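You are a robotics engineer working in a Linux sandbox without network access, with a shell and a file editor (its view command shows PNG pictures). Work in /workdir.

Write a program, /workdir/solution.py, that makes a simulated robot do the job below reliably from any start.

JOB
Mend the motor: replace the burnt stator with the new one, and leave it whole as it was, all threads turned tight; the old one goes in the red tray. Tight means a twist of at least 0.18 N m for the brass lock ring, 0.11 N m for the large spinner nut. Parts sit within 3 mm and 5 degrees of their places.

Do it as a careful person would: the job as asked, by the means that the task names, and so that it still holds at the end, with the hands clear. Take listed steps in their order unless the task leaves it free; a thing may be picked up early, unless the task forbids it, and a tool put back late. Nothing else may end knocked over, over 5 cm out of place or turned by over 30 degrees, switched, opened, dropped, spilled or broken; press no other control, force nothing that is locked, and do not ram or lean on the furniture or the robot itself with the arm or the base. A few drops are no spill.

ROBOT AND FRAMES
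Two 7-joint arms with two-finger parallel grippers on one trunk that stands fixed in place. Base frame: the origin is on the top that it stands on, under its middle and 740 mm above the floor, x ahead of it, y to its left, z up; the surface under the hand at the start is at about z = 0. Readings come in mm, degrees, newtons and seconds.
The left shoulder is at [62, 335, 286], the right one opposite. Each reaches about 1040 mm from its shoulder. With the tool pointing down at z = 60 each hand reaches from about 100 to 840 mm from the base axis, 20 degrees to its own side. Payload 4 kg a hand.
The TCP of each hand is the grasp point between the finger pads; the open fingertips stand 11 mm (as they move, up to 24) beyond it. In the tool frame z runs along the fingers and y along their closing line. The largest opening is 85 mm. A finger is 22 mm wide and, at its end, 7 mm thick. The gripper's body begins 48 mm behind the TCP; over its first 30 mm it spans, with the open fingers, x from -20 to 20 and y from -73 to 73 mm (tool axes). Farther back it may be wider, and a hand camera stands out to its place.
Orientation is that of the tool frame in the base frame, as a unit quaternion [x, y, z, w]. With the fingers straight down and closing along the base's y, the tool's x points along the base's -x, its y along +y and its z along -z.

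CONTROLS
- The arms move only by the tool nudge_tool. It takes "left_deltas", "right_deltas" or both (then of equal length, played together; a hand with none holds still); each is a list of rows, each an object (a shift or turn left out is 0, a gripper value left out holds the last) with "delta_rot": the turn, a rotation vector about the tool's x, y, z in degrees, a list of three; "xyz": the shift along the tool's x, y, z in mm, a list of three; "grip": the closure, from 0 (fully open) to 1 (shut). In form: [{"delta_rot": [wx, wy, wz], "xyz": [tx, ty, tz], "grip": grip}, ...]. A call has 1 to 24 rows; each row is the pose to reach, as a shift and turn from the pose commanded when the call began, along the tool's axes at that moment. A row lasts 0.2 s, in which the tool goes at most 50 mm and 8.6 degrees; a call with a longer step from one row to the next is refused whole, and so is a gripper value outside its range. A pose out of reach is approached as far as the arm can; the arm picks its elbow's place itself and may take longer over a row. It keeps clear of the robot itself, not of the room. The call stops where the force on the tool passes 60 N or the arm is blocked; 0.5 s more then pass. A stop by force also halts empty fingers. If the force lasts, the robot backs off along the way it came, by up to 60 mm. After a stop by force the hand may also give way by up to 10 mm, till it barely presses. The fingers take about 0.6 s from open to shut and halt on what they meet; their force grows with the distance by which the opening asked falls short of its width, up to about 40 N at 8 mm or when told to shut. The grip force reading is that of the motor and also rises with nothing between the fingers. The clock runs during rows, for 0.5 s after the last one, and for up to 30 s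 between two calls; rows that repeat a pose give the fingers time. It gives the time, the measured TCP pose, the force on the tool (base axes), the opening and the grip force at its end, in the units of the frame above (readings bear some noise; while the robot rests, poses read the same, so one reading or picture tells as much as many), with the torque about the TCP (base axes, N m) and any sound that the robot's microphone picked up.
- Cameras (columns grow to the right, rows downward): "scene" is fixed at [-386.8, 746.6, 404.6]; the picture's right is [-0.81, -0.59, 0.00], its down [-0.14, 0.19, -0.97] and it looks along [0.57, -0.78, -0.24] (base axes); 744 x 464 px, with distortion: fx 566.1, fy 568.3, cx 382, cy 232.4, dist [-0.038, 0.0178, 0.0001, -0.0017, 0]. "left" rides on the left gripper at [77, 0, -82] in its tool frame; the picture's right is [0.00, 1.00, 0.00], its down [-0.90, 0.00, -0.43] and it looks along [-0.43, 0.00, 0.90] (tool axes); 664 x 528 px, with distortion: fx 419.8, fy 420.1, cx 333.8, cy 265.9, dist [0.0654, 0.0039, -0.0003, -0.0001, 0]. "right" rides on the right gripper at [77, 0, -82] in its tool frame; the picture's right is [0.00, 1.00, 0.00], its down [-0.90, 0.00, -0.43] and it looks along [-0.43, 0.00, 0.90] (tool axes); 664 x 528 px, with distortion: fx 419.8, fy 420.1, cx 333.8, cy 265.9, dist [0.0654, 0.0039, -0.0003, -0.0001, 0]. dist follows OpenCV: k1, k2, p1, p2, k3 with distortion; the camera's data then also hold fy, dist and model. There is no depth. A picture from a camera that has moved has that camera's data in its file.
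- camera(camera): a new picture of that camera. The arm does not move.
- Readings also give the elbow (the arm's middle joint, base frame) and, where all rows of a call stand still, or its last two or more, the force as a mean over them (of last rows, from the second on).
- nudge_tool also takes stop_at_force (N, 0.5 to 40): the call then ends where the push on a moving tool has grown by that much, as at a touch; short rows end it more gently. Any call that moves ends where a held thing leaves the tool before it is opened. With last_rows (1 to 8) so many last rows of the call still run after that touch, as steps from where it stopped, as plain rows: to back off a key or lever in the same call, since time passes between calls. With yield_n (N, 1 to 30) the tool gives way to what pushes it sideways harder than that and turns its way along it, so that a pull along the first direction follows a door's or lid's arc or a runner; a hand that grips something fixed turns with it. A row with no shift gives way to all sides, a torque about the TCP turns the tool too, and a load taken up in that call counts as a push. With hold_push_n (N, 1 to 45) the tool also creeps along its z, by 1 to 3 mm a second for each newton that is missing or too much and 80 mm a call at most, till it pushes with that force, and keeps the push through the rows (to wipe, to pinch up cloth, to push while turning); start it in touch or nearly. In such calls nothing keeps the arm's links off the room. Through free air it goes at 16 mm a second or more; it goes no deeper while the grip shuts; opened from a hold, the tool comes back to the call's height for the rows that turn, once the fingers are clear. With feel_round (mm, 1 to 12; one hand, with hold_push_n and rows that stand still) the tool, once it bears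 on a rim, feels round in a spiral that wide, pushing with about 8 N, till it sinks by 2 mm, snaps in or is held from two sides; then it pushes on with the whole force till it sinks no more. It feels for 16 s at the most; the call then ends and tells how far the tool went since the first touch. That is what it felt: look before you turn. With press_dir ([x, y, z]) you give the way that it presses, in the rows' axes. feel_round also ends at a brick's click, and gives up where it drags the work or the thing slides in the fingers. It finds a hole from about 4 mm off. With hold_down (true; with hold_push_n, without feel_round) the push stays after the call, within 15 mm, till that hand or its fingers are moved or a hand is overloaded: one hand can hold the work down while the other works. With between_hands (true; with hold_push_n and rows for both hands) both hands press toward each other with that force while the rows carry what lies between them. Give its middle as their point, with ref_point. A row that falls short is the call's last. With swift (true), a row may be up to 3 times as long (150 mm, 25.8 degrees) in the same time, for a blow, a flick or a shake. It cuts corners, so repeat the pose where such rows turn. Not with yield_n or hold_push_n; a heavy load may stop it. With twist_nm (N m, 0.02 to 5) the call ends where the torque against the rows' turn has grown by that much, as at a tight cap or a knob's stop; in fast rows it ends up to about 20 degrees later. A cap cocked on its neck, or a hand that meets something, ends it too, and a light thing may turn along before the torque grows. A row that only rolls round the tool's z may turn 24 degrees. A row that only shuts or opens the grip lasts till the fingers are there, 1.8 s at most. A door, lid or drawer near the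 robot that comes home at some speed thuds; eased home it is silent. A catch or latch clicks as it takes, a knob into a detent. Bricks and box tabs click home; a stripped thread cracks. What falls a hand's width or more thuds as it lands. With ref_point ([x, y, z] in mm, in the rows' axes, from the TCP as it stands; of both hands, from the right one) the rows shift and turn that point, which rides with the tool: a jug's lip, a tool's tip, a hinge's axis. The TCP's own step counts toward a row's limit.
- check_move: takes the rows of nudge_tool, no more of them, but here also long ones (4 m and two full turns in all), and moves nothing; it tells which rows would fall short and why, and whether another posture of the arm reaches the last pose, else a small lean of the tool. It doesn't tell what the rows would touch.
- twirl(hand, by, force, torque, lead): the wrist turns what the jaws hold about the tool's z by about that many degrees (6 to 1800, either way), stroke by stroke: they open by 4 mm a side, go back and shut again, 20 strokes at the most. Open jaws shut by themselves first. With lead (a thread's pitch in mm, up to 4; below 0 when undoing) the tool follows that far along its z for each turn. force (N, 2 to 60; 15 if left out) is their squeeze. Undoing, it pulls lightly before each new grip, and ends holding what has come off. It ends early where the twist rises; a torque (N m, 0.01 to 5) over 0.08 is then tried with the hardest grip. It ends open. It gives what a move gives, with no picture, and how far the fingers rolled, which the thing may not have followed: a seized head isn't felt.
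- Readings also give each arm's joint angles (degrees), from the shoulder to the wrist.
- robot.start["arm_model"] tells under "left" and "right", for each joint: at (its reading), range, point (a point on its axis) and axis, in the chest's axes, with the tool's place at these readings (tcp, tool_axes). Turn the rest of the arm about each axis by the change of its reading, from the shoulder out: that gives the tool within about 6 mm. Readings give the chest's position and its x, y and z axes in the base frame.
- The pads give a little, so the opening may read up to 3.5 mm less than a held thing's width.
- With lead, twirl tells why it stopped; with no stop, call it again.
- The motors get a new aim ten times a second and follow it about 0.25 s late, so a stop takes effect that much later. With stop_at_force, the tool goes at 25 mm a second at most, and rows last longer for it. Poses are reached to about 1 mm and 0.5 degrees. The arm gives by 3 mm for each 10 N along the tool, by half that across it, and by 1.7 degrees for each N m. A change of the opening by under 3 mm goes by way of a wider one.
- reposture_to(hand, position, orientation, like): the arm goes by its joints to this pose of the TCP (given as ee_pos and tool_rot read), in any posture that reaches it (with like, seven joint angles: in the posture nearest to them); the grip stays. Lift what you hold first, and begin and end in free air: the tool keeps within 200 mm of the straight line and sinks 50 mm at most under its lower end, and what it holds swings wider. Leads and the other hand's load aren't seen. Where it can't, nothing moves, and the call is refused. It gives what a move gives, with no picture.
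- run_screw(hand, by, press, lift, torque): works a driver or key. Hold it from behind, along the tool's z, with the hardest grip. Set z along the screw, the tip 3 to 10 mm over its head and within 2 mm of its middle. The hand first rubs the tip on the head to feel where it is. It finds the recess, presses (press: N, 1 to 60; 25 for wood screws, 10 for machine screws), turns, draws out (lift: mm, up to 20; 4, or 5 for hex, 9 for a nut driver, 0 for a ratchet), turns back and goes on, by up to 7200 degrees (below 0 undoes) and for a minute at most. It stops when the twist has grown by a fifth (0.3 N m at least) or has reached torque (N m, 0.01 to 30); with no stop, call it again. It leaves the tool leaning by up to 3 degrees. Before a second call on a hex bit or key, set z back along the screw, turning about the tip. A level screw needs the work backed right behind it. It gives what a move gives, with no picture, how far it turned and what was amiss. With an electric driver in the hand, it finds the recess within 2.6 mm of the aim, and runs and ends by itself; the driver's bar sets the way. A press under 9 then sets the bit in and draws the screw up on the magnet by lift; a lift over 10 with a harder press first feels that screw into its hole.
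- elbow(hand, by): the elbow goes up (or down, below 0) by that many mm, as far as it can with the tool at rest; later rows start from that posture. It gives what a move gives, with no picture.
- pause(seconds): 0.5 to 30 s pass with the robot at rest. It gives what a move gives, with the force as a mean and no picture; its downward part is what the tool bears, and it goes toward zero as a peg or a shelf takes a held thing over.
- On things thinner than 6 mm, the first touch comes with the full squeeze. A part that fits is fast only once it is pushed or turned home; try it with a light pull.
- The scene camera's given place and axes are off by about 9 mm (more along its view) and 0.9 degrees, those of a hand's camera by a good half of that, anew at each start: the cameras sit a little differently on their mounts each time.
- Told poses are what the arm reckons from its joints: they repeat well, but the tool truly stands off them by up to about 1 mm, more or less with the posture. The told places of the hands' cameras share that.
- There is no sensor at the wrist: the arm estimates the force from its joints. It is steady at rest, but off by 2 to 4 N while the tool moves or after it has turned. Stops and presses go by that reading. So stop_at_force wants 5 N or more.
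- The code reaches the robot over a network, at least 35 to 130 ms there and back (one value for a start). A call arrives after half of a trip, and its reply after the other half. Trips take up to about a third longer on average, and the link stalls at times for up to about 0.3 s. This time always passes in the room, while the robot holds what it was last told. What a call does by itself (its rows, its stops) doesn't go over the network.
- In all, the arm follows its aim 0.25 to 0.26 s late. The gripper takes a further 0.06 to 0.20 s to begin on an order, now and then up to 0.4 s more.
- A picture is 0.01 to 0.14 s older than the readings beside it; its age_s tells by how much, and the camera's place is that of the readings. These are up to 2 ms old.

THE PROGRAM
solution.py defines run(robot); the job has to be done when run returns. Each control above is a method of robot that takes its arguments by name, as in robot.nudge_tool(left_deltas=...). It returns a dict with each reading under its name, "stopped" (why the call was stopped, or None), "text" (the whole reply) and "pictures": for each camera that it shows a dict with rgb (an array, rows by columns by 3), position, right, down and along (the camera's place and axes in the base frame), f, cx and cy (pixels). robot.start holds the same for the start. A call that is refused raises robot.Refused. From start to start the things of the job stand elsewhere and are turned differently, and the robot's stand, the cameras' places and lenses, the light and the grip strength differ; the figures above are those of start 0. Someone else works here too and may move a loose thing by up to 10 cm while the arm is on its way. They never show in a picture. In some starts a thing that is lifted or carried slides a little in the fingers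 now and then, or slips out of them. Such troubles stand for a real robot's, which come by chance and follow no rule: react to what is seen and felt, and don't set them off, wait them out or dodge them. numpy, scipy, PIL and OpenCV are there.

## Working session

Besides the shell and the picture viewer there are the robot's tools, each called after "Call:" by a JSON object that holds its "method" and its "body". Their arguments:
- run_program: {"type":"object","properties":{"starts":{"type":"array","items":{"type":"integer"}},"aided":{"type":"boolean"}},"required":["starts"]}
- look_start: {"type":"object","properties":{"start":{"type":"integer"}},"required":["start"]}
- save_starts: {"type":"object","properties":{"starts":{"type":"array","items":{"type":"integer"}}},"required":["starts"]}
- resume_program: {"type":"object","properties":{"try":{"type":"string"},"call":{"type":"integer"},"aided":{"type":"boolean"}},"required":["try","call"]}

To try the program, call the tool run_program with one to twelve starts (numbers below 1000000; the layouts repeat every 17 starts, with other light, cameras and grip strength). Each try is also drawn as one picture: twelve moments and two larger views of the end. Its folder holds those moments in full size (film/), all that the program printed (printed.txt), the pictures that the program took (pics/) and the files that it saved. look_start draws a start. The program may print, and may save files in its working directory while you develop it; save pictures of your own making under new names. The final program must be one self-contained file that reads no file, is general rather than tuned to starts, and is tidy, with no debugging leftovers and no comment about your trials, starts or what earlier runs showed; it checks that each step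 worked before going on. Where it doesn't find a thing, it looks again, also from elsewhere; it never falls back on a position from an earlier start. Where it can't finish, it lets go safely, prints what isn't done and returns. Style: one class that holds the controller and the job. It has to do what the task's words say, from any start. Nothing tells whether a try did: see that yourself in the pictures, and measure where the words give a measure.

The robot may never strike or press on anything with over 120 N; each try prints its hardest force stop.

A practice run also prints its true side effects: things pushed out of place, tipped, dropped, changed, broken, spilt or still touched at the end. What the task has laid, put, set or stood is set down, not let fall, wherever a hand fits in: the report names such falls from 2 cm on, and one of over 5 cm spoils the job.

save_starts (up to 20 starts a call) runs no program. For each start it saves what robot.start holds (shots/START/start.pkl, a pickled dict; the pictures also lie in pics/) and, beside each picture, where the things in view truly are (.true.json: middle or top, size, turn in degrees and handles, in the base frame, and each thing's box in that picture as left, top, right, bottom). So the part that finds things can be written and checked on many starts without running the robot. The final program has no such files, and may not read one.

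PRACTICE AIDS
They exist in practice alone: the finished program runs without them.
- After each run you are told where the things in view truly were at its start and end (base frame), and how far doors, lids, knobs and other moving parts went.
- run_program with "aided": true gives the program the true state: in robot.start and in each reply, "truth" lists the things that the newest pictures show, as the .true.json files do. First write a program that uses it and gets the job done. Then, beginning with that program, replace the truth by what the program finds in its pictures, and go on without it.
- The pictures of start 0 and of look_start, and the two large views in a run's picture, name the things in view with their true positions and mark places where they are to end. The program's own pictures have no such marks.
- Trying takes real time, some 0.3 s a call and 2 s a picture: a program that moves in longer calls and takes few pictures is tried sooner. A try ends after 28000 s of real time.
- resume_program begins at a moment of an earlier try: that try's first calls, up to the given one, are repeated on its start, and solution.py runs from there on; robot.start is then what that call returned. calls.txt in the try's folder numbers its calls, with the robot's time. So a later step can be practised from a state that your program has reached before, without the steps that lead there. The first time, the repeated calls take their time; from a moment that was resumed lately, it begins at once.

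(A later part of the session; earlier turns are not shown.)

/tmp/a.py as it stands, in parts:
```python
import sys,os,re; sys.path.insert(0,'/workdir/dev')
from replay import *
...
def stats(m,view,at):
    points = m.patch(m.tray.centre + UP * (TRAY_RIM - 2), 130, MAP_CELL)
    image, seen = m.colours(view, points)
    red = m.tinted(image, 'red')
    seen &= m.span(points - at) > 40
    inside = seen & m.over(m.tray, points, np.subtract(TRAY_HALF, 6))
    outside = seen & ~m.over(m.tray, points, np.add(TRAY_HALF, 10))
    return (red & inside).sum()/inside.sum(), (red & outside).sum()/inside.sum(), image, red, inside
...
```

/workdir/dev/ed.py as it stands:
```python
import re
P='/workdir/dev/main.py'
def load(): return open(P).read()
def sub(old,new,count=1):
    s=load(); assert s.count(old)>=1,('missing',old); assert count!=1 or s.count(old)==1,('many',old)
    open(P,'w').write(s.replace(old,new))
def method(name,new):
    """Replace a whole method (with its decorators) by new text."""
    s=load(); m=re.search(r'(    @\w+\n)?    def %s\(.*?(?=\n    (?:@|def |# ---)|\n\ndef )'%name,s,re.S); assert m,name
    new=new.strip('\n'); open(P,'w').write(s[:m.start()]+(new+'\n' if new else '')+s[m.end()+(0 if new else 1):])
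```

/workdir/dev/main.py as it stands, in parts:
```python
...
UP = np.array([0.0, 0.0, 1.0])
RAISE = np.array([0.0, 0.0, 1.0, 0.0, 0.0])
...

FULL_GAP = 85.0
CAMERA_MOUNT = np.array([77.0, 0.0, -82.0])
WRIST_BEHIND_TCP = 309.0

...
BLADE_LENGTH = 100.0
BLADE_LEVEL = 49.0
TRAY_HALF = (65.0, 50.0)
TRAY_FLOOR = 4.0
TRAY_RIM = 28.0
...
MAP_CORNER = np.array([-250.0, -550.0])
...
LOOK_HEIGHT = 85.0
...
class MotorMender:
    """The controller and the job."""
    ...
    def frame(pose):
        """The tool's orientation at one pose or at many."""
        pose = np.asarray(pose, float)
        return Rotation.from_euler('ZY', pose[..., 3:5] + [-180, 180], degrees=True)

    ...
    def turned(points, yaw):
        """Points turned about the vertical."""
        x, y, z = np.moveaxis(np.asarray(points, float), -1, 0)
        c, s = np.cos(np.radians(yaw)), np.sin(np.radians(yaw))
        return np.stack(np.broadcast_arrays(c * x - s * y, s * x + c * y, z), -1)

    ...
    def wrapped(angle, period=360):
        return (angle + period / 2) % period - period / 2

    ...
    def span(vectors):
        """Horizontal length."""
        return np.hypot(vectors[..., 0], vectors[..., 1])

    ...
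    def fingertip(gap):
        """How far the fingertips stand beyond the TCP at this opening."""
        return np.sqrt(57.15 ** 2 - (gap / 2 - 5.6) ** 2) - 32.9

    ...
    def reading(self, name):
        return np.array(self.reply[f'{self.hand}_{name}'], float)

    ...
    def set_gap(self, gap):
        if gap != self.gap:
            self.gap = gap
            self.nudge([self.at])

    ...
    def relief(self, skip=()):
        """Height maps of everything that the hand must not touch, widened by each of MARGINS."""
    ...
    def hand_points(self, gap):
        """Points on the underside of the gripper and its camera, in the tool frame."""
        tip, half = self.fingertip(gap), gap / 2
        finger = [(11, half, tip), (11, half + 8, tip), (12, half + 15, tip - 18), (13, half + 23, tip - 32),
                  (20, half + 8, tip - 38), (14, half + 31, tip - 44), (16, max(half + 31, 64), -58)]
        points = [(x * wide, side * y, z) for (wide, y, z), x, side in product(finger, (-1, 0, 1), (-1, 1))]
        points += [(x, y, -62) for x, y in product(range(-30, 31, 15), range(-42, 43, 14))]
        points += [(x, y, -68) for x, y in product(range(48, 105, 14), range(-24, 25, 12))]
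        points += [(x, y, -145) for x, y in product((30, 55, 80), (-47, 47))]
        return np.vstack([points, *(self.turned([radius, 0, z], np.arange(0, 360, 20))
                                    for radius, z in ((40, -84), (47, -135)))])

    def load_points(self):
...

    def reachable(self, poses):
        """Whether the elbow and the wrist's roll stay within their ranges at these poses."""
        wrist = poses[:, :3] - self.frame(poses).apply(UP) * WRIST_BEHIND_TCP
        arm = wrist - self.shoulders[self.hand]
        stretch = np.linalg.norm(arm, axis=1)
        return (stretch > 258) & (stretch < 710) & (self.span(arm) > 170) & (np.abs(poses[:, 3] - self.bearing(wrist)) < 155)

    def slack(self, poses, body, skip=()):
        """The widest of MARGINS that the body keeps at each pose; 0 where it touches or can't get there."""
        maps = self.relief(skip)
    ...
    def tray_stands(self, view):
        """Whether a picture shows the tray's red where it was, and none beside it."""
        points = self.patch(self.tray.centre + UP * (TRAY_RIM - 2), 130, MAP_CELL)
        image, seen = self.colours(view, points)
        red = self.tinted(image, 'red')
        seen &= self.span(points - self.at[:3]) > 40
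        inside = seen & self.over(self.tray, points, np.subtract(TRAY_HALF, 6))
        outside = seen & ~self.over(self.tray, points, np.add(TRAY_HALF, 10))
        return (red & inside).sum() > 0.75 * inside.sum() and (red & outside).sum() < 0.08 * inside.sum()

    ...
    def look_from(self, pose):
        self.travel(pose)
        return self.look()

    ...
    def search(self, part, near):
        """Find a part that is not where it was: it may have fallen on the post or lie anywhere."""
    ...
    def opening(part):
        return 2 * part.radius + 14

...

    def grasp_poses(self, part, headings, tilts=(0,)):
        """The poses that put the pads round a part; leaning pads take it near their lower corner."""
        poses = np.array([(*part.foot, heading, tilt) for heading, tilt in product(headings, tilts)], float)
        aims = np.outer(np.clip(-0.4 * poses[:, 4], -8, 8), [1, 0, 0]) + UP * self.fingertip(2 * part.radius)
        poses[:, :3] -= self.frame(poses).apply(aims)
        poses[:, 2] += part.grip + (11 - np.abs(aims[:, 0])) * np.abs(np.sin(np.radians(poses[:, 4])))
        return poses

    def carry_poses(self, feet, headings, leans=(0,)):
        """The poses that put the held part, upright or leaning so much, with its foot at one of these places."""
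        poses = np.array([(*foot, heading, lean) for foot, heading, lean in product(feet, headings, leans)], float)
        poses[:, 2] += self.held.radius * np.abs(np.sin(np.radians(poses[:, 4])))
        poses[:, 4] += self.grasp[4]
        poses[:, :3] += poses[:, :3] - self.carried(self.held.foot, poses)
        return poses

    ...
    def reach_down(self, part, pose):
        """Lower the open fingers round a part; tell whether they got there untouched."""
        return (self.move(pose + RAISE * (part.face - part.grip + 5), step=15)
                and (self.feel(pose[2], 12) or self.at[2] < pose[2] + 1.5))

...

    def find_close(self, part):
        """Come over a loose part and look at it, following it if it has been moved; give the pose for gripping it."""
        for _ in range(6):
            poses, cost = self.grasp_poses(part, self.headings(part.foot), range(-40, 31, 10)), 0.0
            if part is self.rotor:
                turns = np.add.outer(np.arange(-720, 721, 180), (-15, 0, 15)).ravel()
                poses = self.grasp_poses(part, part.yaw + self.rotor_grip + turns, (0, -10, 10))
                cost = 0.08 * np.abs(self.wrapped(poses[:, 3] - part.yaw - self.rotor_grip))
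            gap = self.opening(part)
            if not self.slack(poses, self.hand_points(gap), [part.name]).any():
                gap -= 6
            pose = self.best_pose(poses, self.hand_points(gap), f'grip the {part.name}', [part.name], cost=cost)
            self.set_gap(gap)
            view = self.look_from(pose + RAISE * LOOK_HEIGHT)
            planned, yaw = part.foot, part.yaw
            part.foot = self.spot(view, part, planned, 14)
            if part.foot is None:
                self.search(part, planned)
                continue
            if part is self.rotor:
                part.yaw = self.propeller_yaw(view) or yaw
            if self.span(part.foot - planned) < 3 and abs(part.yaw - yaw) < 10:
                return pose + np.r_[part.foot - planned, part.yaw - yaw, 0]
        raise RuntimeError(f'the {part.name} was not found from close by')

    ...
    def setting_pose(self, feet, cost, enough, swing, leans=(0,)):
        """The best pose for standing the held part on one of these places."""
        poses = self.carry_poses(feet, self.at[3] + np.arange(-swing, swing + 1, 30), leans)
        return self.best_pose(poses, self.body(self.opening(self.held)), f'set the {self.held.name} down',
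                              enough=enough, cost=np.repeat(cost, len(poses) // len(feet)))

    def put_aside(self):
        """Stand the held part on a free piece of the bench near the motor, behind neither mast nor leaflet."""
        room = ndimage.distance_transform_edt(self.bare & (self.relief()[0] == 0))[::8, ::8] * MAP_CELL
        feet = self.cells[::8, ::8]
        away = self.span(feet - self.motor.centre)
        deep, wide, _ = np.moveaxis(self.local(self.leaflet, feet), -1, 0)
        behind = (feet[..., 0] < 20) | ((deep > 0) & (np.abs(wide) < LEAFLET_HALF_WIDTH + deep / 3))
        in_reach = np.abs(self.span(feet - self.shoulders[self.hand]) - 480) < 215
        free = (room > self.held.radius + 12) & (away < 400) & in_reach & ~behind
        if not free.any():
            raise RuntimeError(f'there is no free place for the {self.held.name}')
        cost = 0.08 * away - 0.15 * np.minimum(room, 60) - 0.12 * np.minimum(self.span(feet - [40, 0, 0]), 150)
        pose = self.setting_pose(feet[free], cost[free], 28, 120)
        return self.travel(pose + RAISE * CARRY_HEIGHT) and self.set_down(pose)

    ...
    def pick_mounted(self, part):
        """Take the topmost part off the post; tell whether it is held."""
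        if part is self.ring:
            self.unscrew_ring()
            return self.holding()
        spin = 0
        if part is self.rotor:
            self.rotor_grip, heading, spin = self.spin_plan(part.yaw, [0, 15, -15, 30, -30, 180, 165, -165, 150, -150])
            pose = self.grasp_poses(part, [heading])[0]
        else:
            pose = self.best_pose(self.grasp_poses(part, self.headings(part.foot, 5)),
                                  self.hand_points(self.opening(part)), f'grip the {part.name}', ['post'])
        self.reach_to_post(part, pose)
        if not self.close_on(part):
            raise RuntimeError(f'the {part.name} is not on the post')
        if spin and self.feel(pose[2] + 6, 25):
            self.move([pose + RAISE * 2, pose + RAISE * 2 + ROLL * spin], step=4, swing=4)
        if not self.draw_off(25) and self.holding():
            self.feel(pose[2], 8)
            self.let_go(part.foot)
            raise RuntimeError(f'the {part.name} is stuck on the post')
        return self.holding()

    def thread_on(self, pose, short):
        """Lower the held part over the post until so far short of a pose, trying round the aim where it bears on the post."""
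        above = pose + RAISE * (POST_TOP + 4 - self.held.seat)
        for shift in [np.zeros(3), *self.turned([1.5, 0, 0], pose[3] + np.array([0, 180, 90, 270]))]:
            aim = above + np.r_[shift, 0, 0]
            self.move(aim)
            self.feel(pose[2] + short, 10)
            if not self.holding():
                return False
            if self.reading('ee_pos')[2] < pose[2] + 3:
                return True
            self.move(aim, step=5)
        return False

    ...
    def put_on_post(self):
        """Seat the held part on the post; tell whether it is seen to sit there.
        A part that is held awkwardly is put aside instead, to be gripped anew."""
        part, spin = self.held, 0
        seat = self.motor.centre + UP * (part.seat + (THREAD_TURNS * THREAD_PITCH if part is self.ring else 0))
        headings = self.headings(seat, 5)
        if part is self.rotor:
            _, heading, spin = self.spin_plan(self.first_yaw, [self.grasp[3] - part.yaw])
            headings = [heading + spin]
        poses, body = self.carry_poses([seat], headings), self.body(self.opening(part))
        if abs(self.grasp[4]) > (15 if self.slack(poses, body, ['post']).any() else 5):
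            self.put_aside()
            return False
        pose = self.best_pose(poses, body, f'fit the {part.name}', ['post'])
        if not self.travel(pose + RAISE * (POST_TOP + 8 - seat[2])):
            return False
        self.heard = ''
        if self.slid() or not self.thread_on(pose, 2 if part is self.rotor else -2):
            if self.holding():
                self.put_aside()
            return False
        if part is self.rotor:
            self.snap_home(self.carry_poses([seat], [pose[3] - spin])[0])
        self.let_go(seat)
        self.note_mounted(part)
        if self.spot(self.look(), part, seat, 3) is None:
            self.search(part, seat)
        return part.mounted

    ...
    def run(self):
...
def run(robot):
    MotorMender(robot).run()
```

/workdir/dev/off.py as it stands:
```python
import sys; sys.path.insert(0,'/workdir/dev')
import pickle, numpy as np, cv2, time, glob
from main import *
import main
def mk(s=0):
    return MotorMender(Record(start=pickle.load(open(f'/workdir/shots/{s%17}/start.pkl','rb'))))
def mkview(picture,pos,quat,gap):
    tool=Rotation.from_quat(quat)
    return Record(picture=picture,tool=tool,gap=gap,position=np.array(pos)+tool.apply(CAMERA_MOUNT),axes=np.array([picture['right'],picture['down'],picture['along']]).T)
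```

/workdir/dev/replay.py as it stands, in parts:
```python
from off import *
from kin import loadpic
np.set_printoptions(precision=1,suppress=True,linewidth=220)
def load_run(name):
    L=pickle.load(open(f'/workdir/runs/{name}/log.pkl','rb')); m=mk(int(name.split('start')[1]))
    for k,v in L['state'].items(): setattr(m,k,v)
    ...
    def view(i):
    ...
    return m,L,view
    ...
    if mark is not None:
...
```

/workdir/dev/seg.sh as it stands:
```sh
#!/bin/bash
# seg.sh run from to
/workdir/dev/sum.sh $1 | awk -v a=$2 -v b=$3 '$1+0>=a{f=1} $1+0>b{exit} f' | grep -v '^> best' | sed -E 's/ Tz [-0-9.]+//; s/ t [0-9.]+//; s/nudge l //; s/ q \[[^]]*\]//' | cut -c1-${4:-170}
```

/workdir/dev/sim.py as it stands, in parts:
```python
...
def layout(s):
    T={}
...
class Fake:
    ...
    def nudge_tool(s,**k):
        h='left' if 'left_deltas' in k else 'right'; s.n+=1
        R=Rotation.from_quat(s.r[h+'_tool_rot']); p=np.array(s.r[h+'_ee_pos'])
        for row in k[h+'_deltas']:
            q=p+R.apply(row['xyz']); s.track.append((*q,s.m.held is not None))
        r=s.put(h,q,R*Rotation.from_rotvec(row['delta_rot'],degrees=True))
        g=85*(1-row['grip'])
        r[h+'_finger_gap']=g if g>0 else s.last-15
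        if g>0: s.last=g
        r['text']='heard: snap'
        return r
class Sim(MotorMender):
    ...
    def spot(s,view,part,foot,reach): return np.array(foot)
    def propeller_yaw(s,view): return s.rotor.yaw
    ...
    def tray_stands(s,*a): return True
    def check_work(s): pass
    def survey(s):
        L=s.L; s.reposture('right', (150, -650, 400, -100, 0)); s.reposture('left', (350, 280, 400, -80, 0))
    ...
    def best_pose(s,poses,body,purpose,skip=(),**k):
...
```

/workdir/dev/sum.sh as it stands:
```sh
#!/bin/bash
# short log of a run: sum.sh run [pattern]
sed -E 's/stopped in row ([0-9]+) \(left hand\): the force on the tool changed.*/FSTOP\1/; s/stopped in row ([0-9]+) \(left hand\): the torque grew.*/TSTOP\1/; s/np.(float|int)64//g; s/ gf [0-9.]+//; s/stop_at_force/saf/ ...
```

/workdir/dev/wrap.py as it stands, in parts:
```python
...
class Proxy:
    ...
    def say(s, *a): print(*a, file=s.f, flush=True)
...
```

View /workdir/pics/a.png

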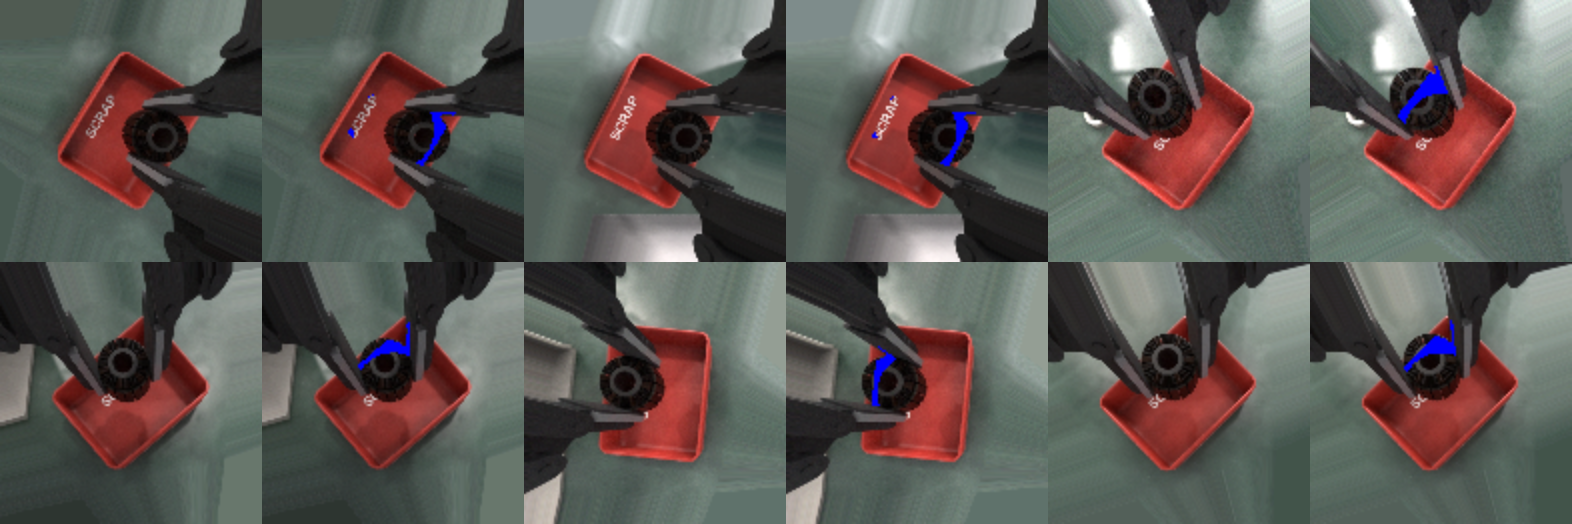

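```bash
cd /workdir/dev && export OMP_NUM_THREADS=1 && cat > /tmp/e.py <<'E'
import sys; sys.path.insert(0,'/workdir/dev')
from ed import *
sub("        seen &= self.span(points - self.at[:3]) > 40\n","        seen &= self.turned(points - self.at[:3], -self.at[3])[..., 0] > 8\n")
sub('''"""Whether a picture shows the tray's red where it was, and none beside it."""''','''"""Whether, ahead of the held part, a picture shows the tray's red where it was and none beside it."""''')
method('grasp_poses','''
    def grasp_poses(self, part, headings, tilts=(0,), offsets=(0,)):
        """The poses that put the pads round a part, which lies so far off their middles.
        Those are left out in which leaning pads would cover too little of its side."""
        heading, tilt, offset = np.array(list(product(headings, tilts, offsets)), float).T
        uncovered = (PAD_HALF_WIDTH + offset * np.sign(tilt)) * np.abs(np.sin(np.radians(tilt)))
        poses = np.c_[part.foot + np.outer(part.grip + uncovered, UP), heading, tilt]
        poses[:, :3] -= self.frame(poses).apply(np.outer(offset, [1, 0, 0]) + UP * self.fingertip(2 * part.radius))
        return poses[uncovered <= (part.face - part.grip) / 2]
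''')
sub("FULL_GAP = 85.0\n","FULL_GAP = 85.0\nPAD_HALF_WIDTH = 11.0\n")
method('find_close','''
    def plan_grip(self, part):
        """A pose and an opening for gripping a loose part; narrower and more askew where it lies in a corner."""
        for gap, step, offsets, margin in ((self.opening(part), 10, (0,), 4), (self.opening(part) - 6, 5, (0, -4, 4, -8, 8), 2)):
            headings, tilts = self.headings(part.foot, step), range(-40, 41, step)
            if part is self.rotor:
                turns = np.add.outer(np.arange(-720, 721, 180), np.arange(-150, 151, 15 * step) / step).ravel()
                headings, tilts = part.yaw + self.rotor_grip + turns, (0, -10, 10)
            poses, body = self.grasp_poses(part, headings, tilts, offsets), self.hand_points(gap)
            if self.slack(poses, body, [part.name]).max() >= margin:
                break
        cost = 0.08 * np.abs(self.wrapped(poses[:, 3] - part.yaw - self.rotor_grip)) if part is self.rotor else 0.0
        return self.best_pose(poses, body, f'grip the {part.name}', [part.name], cost=cost), gap

    def find_close(self, part):
        """Come over a loose part and look at it, following it if it has been moved; give the pose for gripping it."""
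        for _ in range(6):
            pose, gap = self.plan_grip(part)
            self.set_gap(gap)
            view = self.look_from(pose + RAISE * LOOK_HEIGHT)
            planned, yaw = part.foot, part.yaw
            part.foot = self.spot(view, part, planned, 14)
            if part.foot is None:
                self.search(part, planned)
                continue
            if part is self.rotor:
                part.yaw = self.propeller_yaw(view) or yaw
            if self.span(part.foot - planned) < 3 and abs(part.yaw - yaw) < 10:
                return pose + np.r_[part.foot - planned, part.yaw - yaw, 0]
        raise RuntimeError(f'the {part.name} was not found from close by')
''')
sub("""                turns = np.add.outer(np.arange(-720, 721, 180), np.arange(-150, 151, 15 * step) / step).ravel()
                headings, tilts = part.yaw + self.rotor_grip + turns, (0, -10, 10)
""","""                headings, tilts = part.yaw + np.add.outer([-720, -360, 0, 360, 720], ROTOR_GRIPS).ravel(), (0, -10, 10)
""")
sub("[0, 15, -15, 30, -30, 180, 165, -165, 150, -150])","ROTOR_GRIPS)")
sub("BLADE_LEVEL = 49.0\n","BLADE_LEVEL = 49.0\nROTOR_GRIPS = (0, 15, -15, 30, -30, 180, 165, -165, 150, -150)\n")
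sub("""        cost = 0.08 * away - 0.15 * np.minimum(room, 60) - 0.12 * np.minimum(self.span(feet - [40, 0, 0]), 150)
        pose = self.setting_pose(feet[free], cost[free], 28, 120)
""","""        feet = feet[free]
        cost = 0.08 * away[free] - 0.15 * np.minimum(room[free], 60) - 0.12 * np.minimum(self.span(feet - [40, 0, 0]), 150)
        if self.held is self.rotor and not self.fresh.mounted:
            cost -= 0.15 * np.minimum(self.span(feet - self.fresh.foot), 130)
        if abs(self.grasp[4]) > 5:
            upright = self.carry_poses(feet, self.headings(self.at, 30), [-self.grasp[4]])
            cost -= np.minimum(self.slack(upright, self.hand_points(self.opening(self.held))).reshape(len(feet), -1).max(1), 20)
        pose = self.setting_pose(feet, cost, 28, 120)
""")
sub("        if abs(self.grasp[4]) > (15 if self.slack(poses, body, ['post']).any() else 5):\n",
    "        if abs(self.grasp[4]) > (25 if self.slack(poses, body, ['post']).any() else 3):\n")
E
python3 /tmp/e.py; sed -i 's/    seen &= m.span(points - at) > 40/    ax=view.tool.as_matrix(); seen \&= m.turned(points - at, -np.degrees(np.arctan2(ax[0, 1], -ax[1, 1])))[..., 0] > 8/' /tmp/a.py; python3 /tmp/a.py 2>&1 | awk '{print $3,$4,$NF}' | sort | awk 'NR<4||NR>27' ; cat > mc.py <<'E'
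"""Move the part that is about to be picked, and see whether the planning still gets through."""
from sim import *
import io,contextlib,copy
class S(Sim):
    def transfer(s,part,put):
        if put==s.put_on_post: s.states.append((part.name,[copy.deepcopy(p) for p in s.parts],s.at.copy(),s.axes,dict(s.robot.r),s.rotor_grip))
        return super().transfer(part,put)
def job(s):
    f=Fake(pickle.load(open(f'/workdir/shots/{s}/start.pkl','rb'))); m=S(f); f.m=m; m.L=layout(s); m.puts=[]; m.snap=None; m.notes=[]; m.states=[]
    o=io.StringIO()
    with contextlib.redirect_stdout(o): m.run()
    out=[f'{s} '+o.getvalue().splitlines()[-1][:60]+' '.join(f'{n}{p}' for n,p in m.puts[:3])+' '+'; '.join(m.notes)]; g=np.random.default_rng(s); tally=[]
    for name,parts,at,axes,r,rg in m.states:
        for k in range(N):
            for p,q in zip(m.parts,parts): vars(p).update(copy.deepcopy(vars(q)))
            m.at,m.axes,f.r,m.rotor_grip,m.held,m.gap=at.copy(),axes,dict(r),rg,None,50
            part=next(p for p in m.parts if p.name==name); h=m.relief([name,'bracket'])[0]; room=ndimage.distance_transform_edt((h==0)&m.bare)*2+2
            for _ in range(500):
                q=part.foot+m.turned([g.uniform(50,100),0,0],g.uniform(0,360)); pts=[q]
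                if part is m.rotor: pts=[q+m.turned([a,0,0],part.yaw) for a in (-80,-40,0,40,80)]
                if all(room[tuple(((p[:2]-MAP_CORNER)/2).astype(int))]>part.radius+8 for p in pts): break
            else: continue
            part.foot=q; m.notes=[]
            try:
                if k<FULL: Sim.transfer(m,part,m.put_on_post)
                else:
                    pose,gap=m.plan_grip(part)
                    if abs(pose[4])>11 or gap<m.opening(part): Sim.transfer(m,part,m.put_on_post)
                tally.append((name,1))
            except RuntimeError as e: out.append(f'   {name} {q[:2]} {e}'); tally.append((name,0))
    return out,tally
N,FULL=10,1
if __name__=='__main__':
    from multiprocessing import Pool
    from collections import Counter
    cv2.setNumThreads(0)
    with Pool(2) as P: R=P.map(job,[int(a) for a in sys.argv[1:]] or range(17),1)
    for o,_ in R: print('\n'.join(o))
    print(sorted(Counter(sum([t for _,t in R],[])).items()))
E
time timeout 570 python3 mc.py
```

```text
  sheet(ims[:12],6)
  ~~~^^^
  ~~~~~^^^^^^^^^^^^
1.00 0.000 0.74
1.00 0.000 0.74
1.00 0.000 0.74
1.00 0.000 0.76
1.00 0.000 0.77
for i range(0,len(ims),cols)]))
index out range
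line 19, sheet
line 23, <module>
recent call last):
0 The motor is mended.roto[198.  26.] lock[ 166. -230.] coll[ 230. -198.] 
1 The motor is mended.roto[166.  58.] lock[  54. -150.] coll[ 166. -230.] 
2 The motor is mended.roto[262. -86.] lock[  54. -150.] coll[ 150. -230.] 
3 The motor is mended.roto[262. -22.] lock[ 182. -118.] coll[ 102. -118.] 
   collar [ 80. -36.] the collar could not be brought to its place
   collar [ 87. -26.] the collar could not be brought to its place
4 The motor is mended.roto[262. -22.] lock[ 166. -118.] coll[246. 138.] 
   collar [176. 201.] the collar could not be brought to its place
5 The motor is mended.roto[262. -86.] lock[  54. -150.] coll[ 166. -214.] 
6 The motor is mended.roto[214. -38.] lock[ 118. -166.] coll[  38. -166.] grip the new stator:14 tilt -10; fit the new stator:14 tilt -10
7 The motor is mended.roto[ 166. -118.] lock[214. 106.] coll[  86. -150.] 
8 The motor is mended.roto[ 182. -118.] lock[230. 122.] coll[ 102. -150.] 
   collar [ 69. -69.] the collar could not be brought to its place
9 The motor is mended.roto[182. -70.] lock[  86. -134.] coll[  22. -150.] grip the new stator:14 tilt -10; fit the new stator:14 tilt -10
10 The motor is mended.roto[198.  26.] lock[  54. -150.] coll[ 214. -230.] 
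11 The motor is mended.roto[214. -22.] lock[ 150. -102.] coll[ 102. -166.] 
12 The motor is mended.roto[278.  -6.] lock[ 166. -118.] coll[ 230. -118.] 
13 The motor is mended.roto[134.  74.] lock[ 102. -214.] coll[ 134. -182.] set the collar down:6; set the burnt stator down:14 tilt -6; grip the new stator:14 tilt -10; fit the new stator:36 tilt -10
   collar [ 131. -269.] there is no room to grip the collar
   collar [ 127. -268.] the collar could not be brought to its place
   collar [ 135. -251.] the collar could not be brought to its place
   collar [ 118. -244.] the collar could not be brought to its place
   collar [ 109. -277.] the collar could not be brought to its place
   lock ring [ 132. -287.] there is no room to grip the lock ring
   rotor [ 86. 154.] there is no room to grip the rotor
   rotor [104. 157.] there is no room to grip the rotor
   rotor [115. 150.] the rotor could not be brought to its place
   rotor [132. 159.] the rotor could not be brought to its place
14 The motor is mended.roto[ 262. -214.] lock[182. -70.] coll[ 198. -326.] 
   collar [ 132. -324.] the collar could not be brought to its place
15 The motor is mended.roto[ 262. -134.] lock[ 166. -230.] coll[198.  26.] 
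16 The motor is mended.roto[150. -86.] lock[  22. -134.] coll[ 182. -230.] 
[(('collar', 0), 10), (('collar', 1), 160), (('lock ring', 0), 1), (('lock ring', 1), 169), (('new stator', 1), 170), (('rotor', 0), 4), (('rotor', 1), 166)]
real	8m19.017s
user	16m13.928s
sys	0m7.865s
```

```bash
cd /workdir/dev && export OMP_NUM_THREADS=1 && python3 - <<'E'
import sys; sys.path.insert(0,'/workdir/dev')
from ed import *
sub("> 0.75 * inside.sum()","> 0.85 * inside.sum()")
s=open('sim.py').read()
s=s.replace("g if g>0 else s.last-15","g if g>0 else s.last").replace("        if g>0: s.last=g\n","")
s=s.replace("    def check_work(s): pass\n","    def reach_down(s,part,pose): s.robot.last=2*part.radius-1; return super().reach_down(part,pose)\n")
open('sim.py','w').write(s)
E
time timeout 570 python3 mc.py 3 4 8 13 14
```

```text
3 The motor is mended.roto[262. -22.] lock[ 182. -118.] coll[ 102. -118.] 
4 The motor is mended.roto[262. -22.] lock[ 166. -118.] coll[246. 138.] 
8 The motor is mended.roto[ 182. -118.] lock[230. 122.] coll[ 102. -150.] 
13 The motor is mended.roto[134.  74.] lock[ 102. -214.] coll[ 134. -182.] set the collar down:6; set the burnt stator down:14 tilt -6; grip the new stator:14 tilt -10; fit the new stator:36 tilt -10
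   collar [ 131. -269.] there is no room to grip the collar
   lock ring [ 132. -287.] there is no room to grip the lock ring
   rotor [ 86. 154.] there is no room to grip the rotor
   rotor [104. 157.] there is no room to grip the rotor
14 The motor is mended.roto[ 262. -214.] lock[182. -70.] coll[ 198. -326.] 
[(('collar', 0), 1), (('collar', 1), 49), (('lock ring', 0), 1), (('lock ring', 1), 49), (('new stator', 1), 50), (('rotor', 0), 2), (('rotor', 1), 48)]
real	2m55.570s
user	5m2.854s
sys	0m3.779s
```

```bash
cd /workdir/dev && export OMP_NUM_THREADS=1 && python3 - <<'E'
import sys; sys.path.insert(0,'/workdir/dev')
from ed import *
sub("""        cost = 0.08 * np.abs(self.wrapped(poses[:, 3] - part.yaw - self.rotor_grip)) if part is self.rotor else 0.0
""","""        cost = 0.4 * np.abs(self.frame(poses).inv().apply(part.foot + UP * part.grip - poses[:, :3])[:, 0])
        if part is self.rotor:
            cost += 0.08 * np.abs(self.wrapped(poses[:, 3] - part.yaw - self.rotor_grip))
""")
E
cat > e5.py <<'E'

_plan = MotorMender.plan_grip
def forced(s, part):
    k = int(round(s.motor.centre[1] / 50))
    s.tries = getattr(s, 'tries', {}); n = s.tries[part.name] = s.tries.get(part.name, 0) + 1
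    if k == -2 and s.leaflet.centre[0] < 250 or part is s.rotor or n > 1: return _plan(s, part)
    tilt, off = ({'new stator': (-35, 0), 'collar': (-30, 8), 'lock ring': (20, -4)} if k == 0 else {'new stator': (20, 4), 'collar': (-20, 4), 'lock ring': (-40, 8)}).get(part.name, (0, 0))
    gap = s.opening(part) - 6
    s.robot.say('FORCED', part.name, tilt, off)
    try: return s.best_pose(s.grasp_poses(part, s.headings(part.foot, 5), [tilt], [off]), s.hand_points(gap), 'x', [part.name]), gap
    except RuntimeError: s.robot.say('no room'); return _plan(s, part)
MotorMender.plan_grip = forced
E
cat main.py wrap.py e5.py > ../solution.py
```

```text
(no output)
```

Call:
{"method": "run_program", "body": {"starts": [35,29,32], "aided": true}}

```text
start 35: the program ran to its end; ended at 444 s after 238 calls; force stops 0; side effects: none; picture: runs/025_start35/film.png
truly, at the start (base frame, mm): new stator middle [-1.0, -220.0, 9.0], turned 156.0 degrees; long propeller middle [160.0, -100.0, 86.0], turned -75.0 degrees; blue washer middle [160.0, -100.0, 93.0], turned -90.0 degrees; rotor bell middle [160.0, -100.0, 71.0], turned -90.0 degrees; large spinner nut middle [160.0, -100.0, 108.0], turned -90.0 degrees; leaflet middle [327.0, -166.0, 133.0], turned -90.0 degrees; red tray middle [388.0, 253.0, 14.0], turned 149.0 degrees; orange wire reel middle [530.0, -660.0, 25.0], turned -90.0 degrees
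truly, at the end (base frame, mm): new stator middle [160.0, -100.0, 48.0], turned -91.0 degrees; white spacer collar middle [159.0, -100.0, 60.0], turned -50.0 degrees; long propeller middle [160.0, -100.0, 86.0], turned -76.0 degrees; blue washer middle [160.0, -100.0, 93.0], turned -91.0 degrees; brass lock ring middle [160.0, -100.0, 67.0], turned -16.0 degrees; rotor bell middle [160.0, -100.0, 71.0], turned -91.0 degrees; large spinner nut middle [160.0, -100.0, 108.0], turned -91.0 degrees; burnt stator middle [387.0, 254.0, 13.0], turned -120.0 degrees; leaflet middle [327.0, -166.0, 133.0], turned -90.0 degrees
The lock ring held 0.39 N m.
The spinner nut held 0.15 N m.
The motor is mended.
calls 238 pics 32 cpu 25

start 29: the program ran to its end; ended at 240 s after 121 calls; force stops 0; side effects: none; picture: runs/025_start29/film.png
truly, at the start (base frame, mm): long propeller middle [160.0, 0.0, 86.0], turned -75.0 degrees; blue washer middle [160.0, 0.0, 93.0], turned -90.0 degrees; rotor bell middle [160.0, 0.0, 71.0], turned -90.0 degrees; large spinner nut middle [160.0, 0.0, 108.0], turned -90.0 degrees; scrap top [425.0, 373.0, 4.0], turned -171.0 degrees; leaflet middle [449.0, 23.0, 133.0], turned -83.0 degrees; red tray middle [425.0, 373.0, 14.0], turned -171.0 degrees; purple stock bin middle [500.0, 580.0, 35.0], turned -86.0 degrees
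truly, at the end (base frame, mm): white spacer collar middle [230.0, -119.0, 3.0], turned -6.0 degrees; long propeller middle [279.0, -7.0, 49.0], turned -75.0 degrees; blue washer middle [279.0, -7.0, 56.0], turned -90.0 degrees; brass lock ring middle [166.0, -118.0, 5.0], turned -45.0 degrees; rotor bell middle [279.0, -7.0, 34.0], turned -90.0 degrees; large spinner nut middle [279.0, -7.0, 71.0], turned -90.0 degrees; burnt stator middle [424.0, 373.0, 13.0], turned -89.0 degrees; scrap top [425.0, 373.0, 4.0], turned -171.0 degrees; leaflet middle [449.0, 23.0, 133.0], turned -83.0 degrees
Stopped: the arm was stopped on its way. Not done: fit the new stator, fit the collar, fit the lock ring, tighten the lock ring, fit the rotor, tighten the spinner nut.
calls 121 pics 16 cpu 19

start 32: the program ran to its end; ended at 519 s after 286 calls; force stops 0; side effects: none; picture: runs/025_start32/film.png
truly, at the start (base frame, mm): long propeller middle [160.0, -100.0, 86.0], turned -75.0 degrees; blue washer middle [160.0, -100.0, 93.0], turned -90.0 degrees; rotor bell middle [160.0, -100.0, 71.0], turned -90.0 degrees; large spinner nut middle [160.0, -100.0, 108.0], turned -90.0 degrees; scrap top [362.0, 287.0, 4.0], turned 138.0 degrees; leaflet middle [410.0, -64.0, 133.0], turned -83.0 degrees
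truly, at the end (base frame, mm): new stator middle [160.0, -100.0, 48.0], turned 58.0 degrees; white spacer collar middle [160.0, -100.0, 60.0], turned -15.0 degrees; long propeller middle [160.0, -100.0, 86.0], turned -76.0 degrees; blue washer middle [160.0, -100.0, 93.0], turned -92.0 degrees; brass lock ring middle [160.0, -100.0, 67.0], turned 163.0 degrees; rotor bell middle [160.0, -100.0, 71.0], turned -91.0 degrees; large spinner nut middle [160.0, -100.0, 108.0], turned -90.0 degrees; leaflet middle [410.0, -64.0, 133.0], turned -83.0 degrees
The lock ring held 0.26 N m.
The spinner nut held 0.15 N m.
The motor is mended.
calls 286 pics 39 cpu 28
```

```bash
cd /workdir/dev && python3 odd.py 025 | cut -c1-170; grep -A22 FORCED ../runs/025_start29/log.txt | cut -c1-330; echo; grep -h 'FORCED\|no room\|< best_pose' ../runs/025_start32/log.txt | sed -n '/FORCED/,$p' | tr -s ' ' | tr '\n' ';'
```

```text
025_start29 elbow 1 twists 
      [new stator] call 115  left hand out of reach, approached as far as the arm can: row 5 (row 5: the arm would meet the other arm; sho
      [new stator] call 117  left hand out of reach, approached as far as the arm can: row 1 (row 1: the arm would meet the other arm; sho
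      [new stator] call 119  left hand out of reach, approached as far as the arm can: row 2 (row 2: the arm would meet the other arm; sho
      [new stator] call 120  left hand out of reach, approached as far as the arm can: row 1 (row 1: the arm would meet the other arm; sho
      [new stator] call 121  left hand out of reach, approached as far as the arm can: row 1 (row 1: the arm would meet the other arm; sho
025_start32 elbow 1 twists 0.60 0.26
      [lock ring] call 152  left hand out of reach, approached as far as the arm can: row 1 (row 1: the arm would meet the robot's body; 
      [lock ring] call 154  left hand out of reach, approached as far as the arm can: row 3 (row 3: the arm would meet the robot's body; 
      [lock ring] < put_on_post False
      [rotor] < thread_on False
      [rotor] < put_on_post False
025_start35 elbow 1 twists 0.61 0.39
FORCED new stator -35 0
> best_pose    
< best_pose [  33.5 -115.5   26.7  -93.4  -35. ]
112 nudge l 1  t 226.0 [423.1, 373.9, 111.9] az -73.2 F [-0.4, 0.7, 0.4] Tz -0.01 gap 48.0 gf 0.2 q [-20, 25, -17, 118, 11, 38, 69]
113 nudge l 6  t 228.0 [316.8, 308.3, 111.7] az -57.4 F [2.4, 0.2, 1.4] Tz -0.03 gap 48.0 gf 0.1 q [-1, 17, -12, 133, 12, 35, 36]
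114 nudge l 15  t 231.6 [155.2, -35.3, 111.4] az -86.2 F [1.7, 1.0, 3.1] Tz -0.07 gap 48.0 gf 0.0 q [64, 44, -24, 91, 17, 74, -8]
115 nudge l 7  t 233.2 [67.5, -100.8, 111.5] az -92.5 F [2.2, 0.7, 1.3] Tz 0.1 gap 48.0 gf 0.0 q [79, 55, -22, 70, 15, 91, -9] left hand out of reach, approached as far as the arm can: row 5 (row 5: the arm would meet the other arm; short by 12.0 mm and 1.0 degrees)
116 nudge l 3  t 234.3 [67.1, -101.1, 141.4] az -92.6 F [0.7, 0.2, 0.5] Tz -0.07 gap 48.0 gf 0.0 q [80, 52, -22, 68, 14, 95, -9]
117 nudge l 3  t 235.3 [55.7, -105.8, 131.3] az -92.9 F [1.7, 0.8, 3.0] Tz 0.03 gap 48.0 gf 0.1 q [81, 54, -22, 67, 14, 95, -10] left hand out of reach, approached as far as the arm can: row 1 (row 1: the arm would meet the other arm; short by 7.0 mm and 0.0 degrees)
118 nudge l 3  t 237.6 [55.8, -106.3, 161.6] az -92.8 F [0.9, -0.4, -1.0] Tz -0.16 gap 48.0 gf 0.1 q [94, 50, 7, 66, -3, 98, 5]
119 nudge l 4  t 238.9 [44.7, -110.8, 143.1] az -93.0 F [1.6, 0.7, 1.5] Tz -0.17 gap 48.0 gf 0.0 q [96, 53, 8, 64, -4, 98, 5] left hand out of reach, approached as far as the arm can: row 2 (row 2: the arm would meet the other arm; short by 17.0 mm and 1.0 degrees)
120 nudge l 3  t 239.6 [44.7, -110.5, 145.1] az -92.9 F [2.6, 1.9, 1.1] Tz 0.06 gap 48.0 gf 0.3 q [96, 52, 8, 64, -4, 98, 5] left hand out of reach, approached as far as the arm can: row 1 (row 1: the arm would meet the other arm; short by 13.0 mm and 0.0 degrees)
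> withdraw
121 nudge l 6  t 240.4 [44.7, -110.5, 144.9] az -92.9 F [3.2, 1.1, 1.1] Tz 0.15 gap 48.0 gf 0.1 q [96, 52, 8, 64, -4, 98, 5] left hand out of reach, approached as far as the arm can: row 1 (row 1: the arm would meet the other arm; short by 23.0 mm and 0.0 degrees)

FORCED new stator 20 4;< best_pose [ 41.8 -171.9 26.8 -92.1 20. ];< best_pose [157.5 -88.9 66.3 -76.9 20.2];FORCED collar -20 4;< best_pose [ 137.8 -232.8 27.2 -32.5 -20. ];< best_pose [ 160.4 -104.9 85. -76.9 -20.1];FORCED lock ring -40 8;< best_pose [ 190.5 20. 26.3 -135.7 -40. ];< best_pose [ 127.3 -223.3 26.4 -225.7 -39.8];< best_pose [ 133.7 -230.5 24.8 -2.5 0. ];< best_pose [ 160. -100.5 90.7 -76.9 -0.1];< best_pose [ 261.7 -133.4 45. -76.3 0. ];< best_pose [ 159.5 -100.1 82.3 -76.2 0.1];< best_pose [ 261.7 -117.9 45.3 -76.2 0.1];< best_pose [ 262.5 -117.7 45. -76. 0. ];< best_pose [ 160.4 -100.8 81.7 -75.8 0.1];< best_pose [ 159.8 -100.3 123. -68.5 0. ];
```

```bash
cd /workdir/dev && ./seg.sh 025_start32 146 160 230; echo ...; grep -n 'thread_on' ../runs/025_start32/log.txt; awk '/transfer rotor f/{n++} n==2' ../runs/025_start32/log.txt | grep -v '^> best' | sed -E 's/ Tz [-0-9.]+//; s/ t [0-9.]+//; s/nudge l //; s/ q \[[^]]*\]//' | cut -c1-170 | head -50
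```

```text
146 6  [189.6, 20.0, 38.8] az -135.7 F [-0.7, -1.8, -0.7] gap 34.1
147 7 {'saf': 12} [189.6, 19.6, 26.2] az -135.7 F [0.9, -0.8, -0.6] gap 34.1
148 1  [189.6, 19.5, 26.4] az -135.7 F [0.9, -1.1, -0.4] gap 26.0
149 camera pic 25
   SPOT lock ring pic 25 exp [196.3  26.2  -0. ] reach 8 d [ 0.2 -0. ] true ([197.0, 27.0, 5.0], 0.0, 'tilt', 0, 'yaw', -3.0)
150 4  [189.6, 20.2, 48.2] az -135.7 F [0.7, -0.1, -2.2] gap 26.0
< pick_loose True
> put_on_post
> put_aside
< best_pose [ 127.3 -223.3   26.4 -225.7  -39.8]
151 12  [178.5, -144.2, 87.3] az 161.3 F [1.3, -1.9, -0.9] gap 26.0
152 8  [176.6, -147.3, 87.2] az 160.3 F [0.5, -1.9, 0.3] gap 26.0 left hand out of reach, approached as far as the arm can: row 1 (row 1: the arm would meet the robot's body; short by 11.0 mm and 4.0 degrees)
153 3  [176.6, -147.4, 116.5] az 160.3 F [1.0, -1.8, -1.6] gap 26.0
154 9  [165.9, -163.8, 86.6] az 154.5 F [1.6, -1.7, 0.4] gap 26.0 left hand out of reach, approached as far as the arm can: row 3 (row 3: the arm would meet the robot's body; short by 12.0 mm and 2.0 degrees)
155 3  [165.9, -163.6, 116.7] az 154.6 F [0.3, -1.7, -1.0] gap 26.0
156 8  [127.8, -223.6, 48.7] az 134.4 F [0.5, -2.1, 0.6] gap 26.0
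157 11 {'saf': 7} [126.9, -223.7, 26.5] az 134.3 F [-1.2, -0.8, 2.7] gap 26.0
158 1  [127.5, -223.6, 24.7] az 134.3 F [-1.2, 0.2, -1.0] gap 40.4
159 7  [127.4, -222.8, 109.6] az 134.3 F [0.2, -2.5, -1.1] gap 40.4
160 camera pic 26
   SPOT lock ring pic 26 exp [ 134. -230.    0.] reach 14 d [-0.3 -0.5] true ([134.0, -231.0, 5.0], 0.0, 'tilt', 0, 'yaw', -93.0)
< put_aside True
< put_on_post False
> pick_loose lock ring
< best_pose [ 133.7 -230.5   24.8   -2.5    0. ]
...
205:> thread_on  
208:< thread_on True
238:> thread_on  
241:< thread_on True
302:> thread_on  
305:< thread_on True
399:> thread_on  
417:< thread_on False
455:> thread_on  
458:< thread_on True
> transfer rotor f
> pick_loose rotor
< best_pose [ 261.7 -133.4   45.   -76.3    0. ]
230 1  [159.7, -100.6, 172.9] az -55.8 F [0.8, 0.3, -0.4] gap 63.6 gf 0.0
231 6  [261.9, -134.4, 130.5] az -76.6 F [1.8, 0.7, 0.1] gap 63.6 gf 0.2
232 camera pic 31
   SPOT rotor pic 31 exp [ 261.7 -133.4    0. ] reach 14 d [ 0.  -0.3] true ([262.0, -134.0, 34.0], 0.0, 'tilt', 0, 'yaw', -90.0)
> propeller_yaw 
< propeller_yaw -76.2774700337538
233 6  [261.2, -133.9, 65.5] az -76.5 F [1.5, 1.2, 1.3] gap 63.6 gf 0.0
234 10 {'stop_at_force': 12} [261.0, -133.6, 44.9] az -76.5 F [-0.6, -1.2, -0.6] gap 63.6 gf 0.1
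235 1  [261.4, -133.5, 45.3] az -76.5 F [-0.8, -0.3, -0.3] gap 48.0 gf 42.6
236 camera pic 32
   SPOT rotor pic 32 exp [ 261.7 -133.6    0. ] reach 8 d [-0.3 -0.3] true ([262.0, -134.0, 34.0], 0.0, 'tilt', 0, 'yaw', -90.0)
237 4  [261.1, -133.8, 67.1] az -76.5 F [-1.3, 0.0, -2.4] gap 48.0 gf 42.8
< pick_loose True
> put_on_post
> spin_plan  
< spin_plan (np.float64(-0.23634298938975462), np.float64(-76.23634298938975), np.int64(0))
< best_pose [ 159.5 -100.1   82.3  -76.2    0.1]
238 9  [159.1, -99.6, 126.6] az -76.5 F [1.1, -1.2, -2.5] gap 48.0 gf 42.5
> slid
239 camera pic 33
   SPOT rotor pic 33 exp [ 159.  -100.    81.3] reach 10 d [-0.1  0.3] true ([159.0, -100.0, 114.0], 81.0, 'tilt', 0, 'yaw', -90.0)
< slid False
> thread_on  
240 2  [159.0, -100.3, 122.3] az -76.5 F [0.1, -0.5, -2.1] gap 48.0 gf 42.7
241 17 {'stop_at_force': 10} [159.7, -99.6, 86.2] az -76.5 F [-0.9, 2.7, 3.7] gap 48.4 gf 42.8 heard: snap
242 9  [159.2, -99.8, 122.5] az -76.5 F [-0.6, -1.4, -3.1] gap 48.4 gf 43.2 heard: pop
243 2  [159.3, -101.5, 122.0] az -76.5 F [-1.2, 0.9, -1.7] gap 48.4 gf 42.8
244 17 {'stop_at_force': 10} [160.1, -100.7, 116.6] az -76.5 F [1.2, -1.1, 0.8] gap 48.4 gf 42.8 stopped in row 6 (left hand): the force on the tool changed by as much as
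245 14 {'stop_at_force': 10} [160.0, -100.7, 116.4] az -76.5 F [-0.2, 3.4, -0.3] gap 48.4 gf 42.6 stopped in row 3 (left hand): the force on the tool changed by as much a
246 3  [159.5, -101.8, 122.3] az -76.5 F [-0.2, 0.9, -2.6] gap 48.4 gf 43.0
247 2  [158.8, -98.5, 122.6] az -76.5 F [-0.2, 0.8, -3.0] gap 48.4 gf 42.8
248 17 {'stop_at_force': 10} [159.7, -99.5, 86.1] az -76.4 F [2.5, -1.3, 3.6] gap 48.4 gf 42.6 heard: snap
249 9  [159.0, -98.4, 121.8] az -76.5 F [-0.8, 1.4, -0.8] gap 48.4 gf 42.5 heard: pop
250 2  [161.0, -99.5, 122.5] az -76.4 F [-2.2, 1.1, -0.9] gap 48.4 gf 42.4
251 17 {'stop_at_force': 10} [159.9, -99.7, 86.1] az -76.5 F [-1.1, 0.6, 5.1] gap 48.4 gf 42.9 heard: snap
252 9  [161.0, -99.4, 122.0] az -76.4 F [0.3, -0.3, -2.1] gap 48.4 gf 43.4 heard: pop
253 2  [158.2, -100.7, 122.5] az -76.5 F [3.2, -1.0, -1.5] gap 48.4 gf 42.6
254 17 {'stop_at_force': 10} [159.7, -99.5, 86.1] az -76.4 F [0.9, 0.2, -0.8] gap 48.4 gf 42.7 heard: snap stopped in row 17 (left hand): the force on the tool changed by
255 2 {'stop_at_force': 10} [159.7, -99.5, 86.1] az -76.4 F [0.2, 1.0, 2.6] gap 48.4 gf 42.9
256 9  [159.5, -99.8, 123.2] az -76.4 F [-0.8, -0.3, -3.2] gap 48.4 gf 42.7 heard: pop
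< thread_on False
> put_aside
< best_pose [ 261.7 -117.9   45.3  -76.2    0.1]
257 9  [262.5, -117.1, 68.0] az -76.4 F [-2.0, 0.0, -4.3] gap 48.4 gf 43.2
258 11 {'stop_at_force': 7} [262.7, -118.2, 49.2] az -76.4 F [2.0, -0.3, 1.7] gap 48.4 gf 42.4 stopped in row 11 (left hand): the force on the tool changed by as much as 
259 4 {'stop_at_force': 7} [262.6, -118.0, 49.2] az -76.4 F [-1.2, 0.8, 0.7] gap 48.4 gf 43.0 stopped in row 4 (left hand): the force on the tool changed by as much as wa
260 1  [262.6, -118.0, 49.2] az -76.4 F [-0.6, -0.7, 0.4] gap 63.2 gf 0.1
```

```bash
cd /workdir/dev && export OMP_NUM_THREADS=1 && python3 - <<'E'
import sys; sys.path.insert(0,'/workdir/dev')
from ed import *
sub("""        return np.vstack([points, *(self.turned([radius, 0, z], np.arange(0, 360, 20))
                                    for radius, z in ((40, -84), (47, -135)))])
""","""        rings = ((40, -84, 20), (47, -135, 20), (47, -220, 30), (47, -WRIST_BEHIND_TCP, 30))
        return np.vstack([points, *(self.turned([radius, 0, z], np.arange(0, 360, step)) for radius, z, step in rings)])
""")
sub("Points on the underside of the gripper and its camera, in the tool frame.","Points on the underside of the gripper, its camera and the wrist, in the tool frame.")
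method('reachable','''
    def reachable(self, poses):
        """Whether the elbow and the wrist's roll stay within their ranges, and the forearm ahead of the mast."""
        wrist = poses[:, :3] - self.frame(poses).apply(UP) * WRIST_BEHIND_TCP
        arm, bearing = wrist - self.shoulders[self.hand], self.bearing(wrist)
        stretch = np.linalg.norm(arm, axis=1)
        return ((stretch > 258) & (stretch < 710) & (self.span(arm) > 170) & (np.abs(poses[:, 3] - bearing) < 155)
                & ((bearing > -98.5) | (wrist[:, 1] > 90)))
''')
sub("            if self.reading('ee_pos')[2] < pose[2] + 3:\n","            if self.reading('ee_pos')[2] < pose[2] + 4.5 or 'snap' in self.heard:\n")
E
python3 sim.py 1 | cut -c1-220; cat main.py wrap.py > ../solution.py
```

```text
0 The motor is mended. cpu 20 n 149 zmax 126 roto[198.  26.] lock[ 166. -230.] coll[ 230. -198.] 
1 The motor is mended. cpu 19 n 150 zmax 126 roto[166.  58.] lock[  54. -150.] coll[ 166. -230.] 
2 The motor is mended. cpu 19 n 149 zmax 126 roto[278. -70.] lock[  54. -150.] coll[ 150. -230.] 
3 The motor is mended. cpu 19 n 149 zmax 126 roto[262. -70.] lock[230. 122.] coll[ 166. -118.] 
4 The motor is mended. cpu 19 n 150 zmax 126 roto[ 166. -118.] lock[230. 122.] coll[262.  -6.] 
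5 The motor is mended. cpu 20 n 149 zmax 126 roto[262. -86.] lock[  54. -150.] coll[ 166. -214.] 
6 The motor is mended. cpu 21 n 168 zmax 126 roto[214. -38.] lock[ 134. -166.] coll[  38. -166.] grip the new stator:14 tilt -10; fit the new stator:14 tilt -10
7 The motor is mended. cpu 20 n 152 zmax 126 roto[ 134. -134.] lock[214. 106.] coll[  54. -134.] 
8 The motor is mended. cpu 20 n 152 zmax 126 roto[ 182. -118.] lock[230. 122.] coll[262.  10.] 
9 The motor is mended. cpu 19 n 177 zmax 186 roto[182. -70.] lock[  86. -134.] coll[214.  90.] grip the new stator:4
10 The motor is mended. cpu 21 n 149 zmax 126 roto[198.  26.] lock[  54. -150.] coll[ 214. -230.] 
11 The motor is mended. cpu 19 n 179 zmax 264 roto[214. -22.] lock[ 150. -102.] coll[ 102. -166.] 
12 The motor is mended. cpu 19 n 150 zmax 126 roto[262.  -6.] lock[ 166. -118.] coll[ 102. -150.] 
13 The motor is mended. cpu 19 n 152 zmax 147 roto[134.  74.] lock[ 102. -214.] coll[ 134. -182.] set the collar down:6; set the burnt stator down:14 tilt -6; grip the new stator:14 tilt -10; fit the new stator:36 tilt -
14 The motor is mended. cpu 21 n 150 zmax 126 roto[ 262. -214.] lock[182. -70.] coll[ 198. -326.] 
15 The motor is mended. cpu 20 n 149 zmax 126 roto[ 166. -230.] lock[198.  26.] coll[ 262. -102.] 
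16 The motor is mended. cpu 20 n 182 zmax 236 roto[150. -86.] lock[  22. -134.] coll[ 182. -230.] 
```

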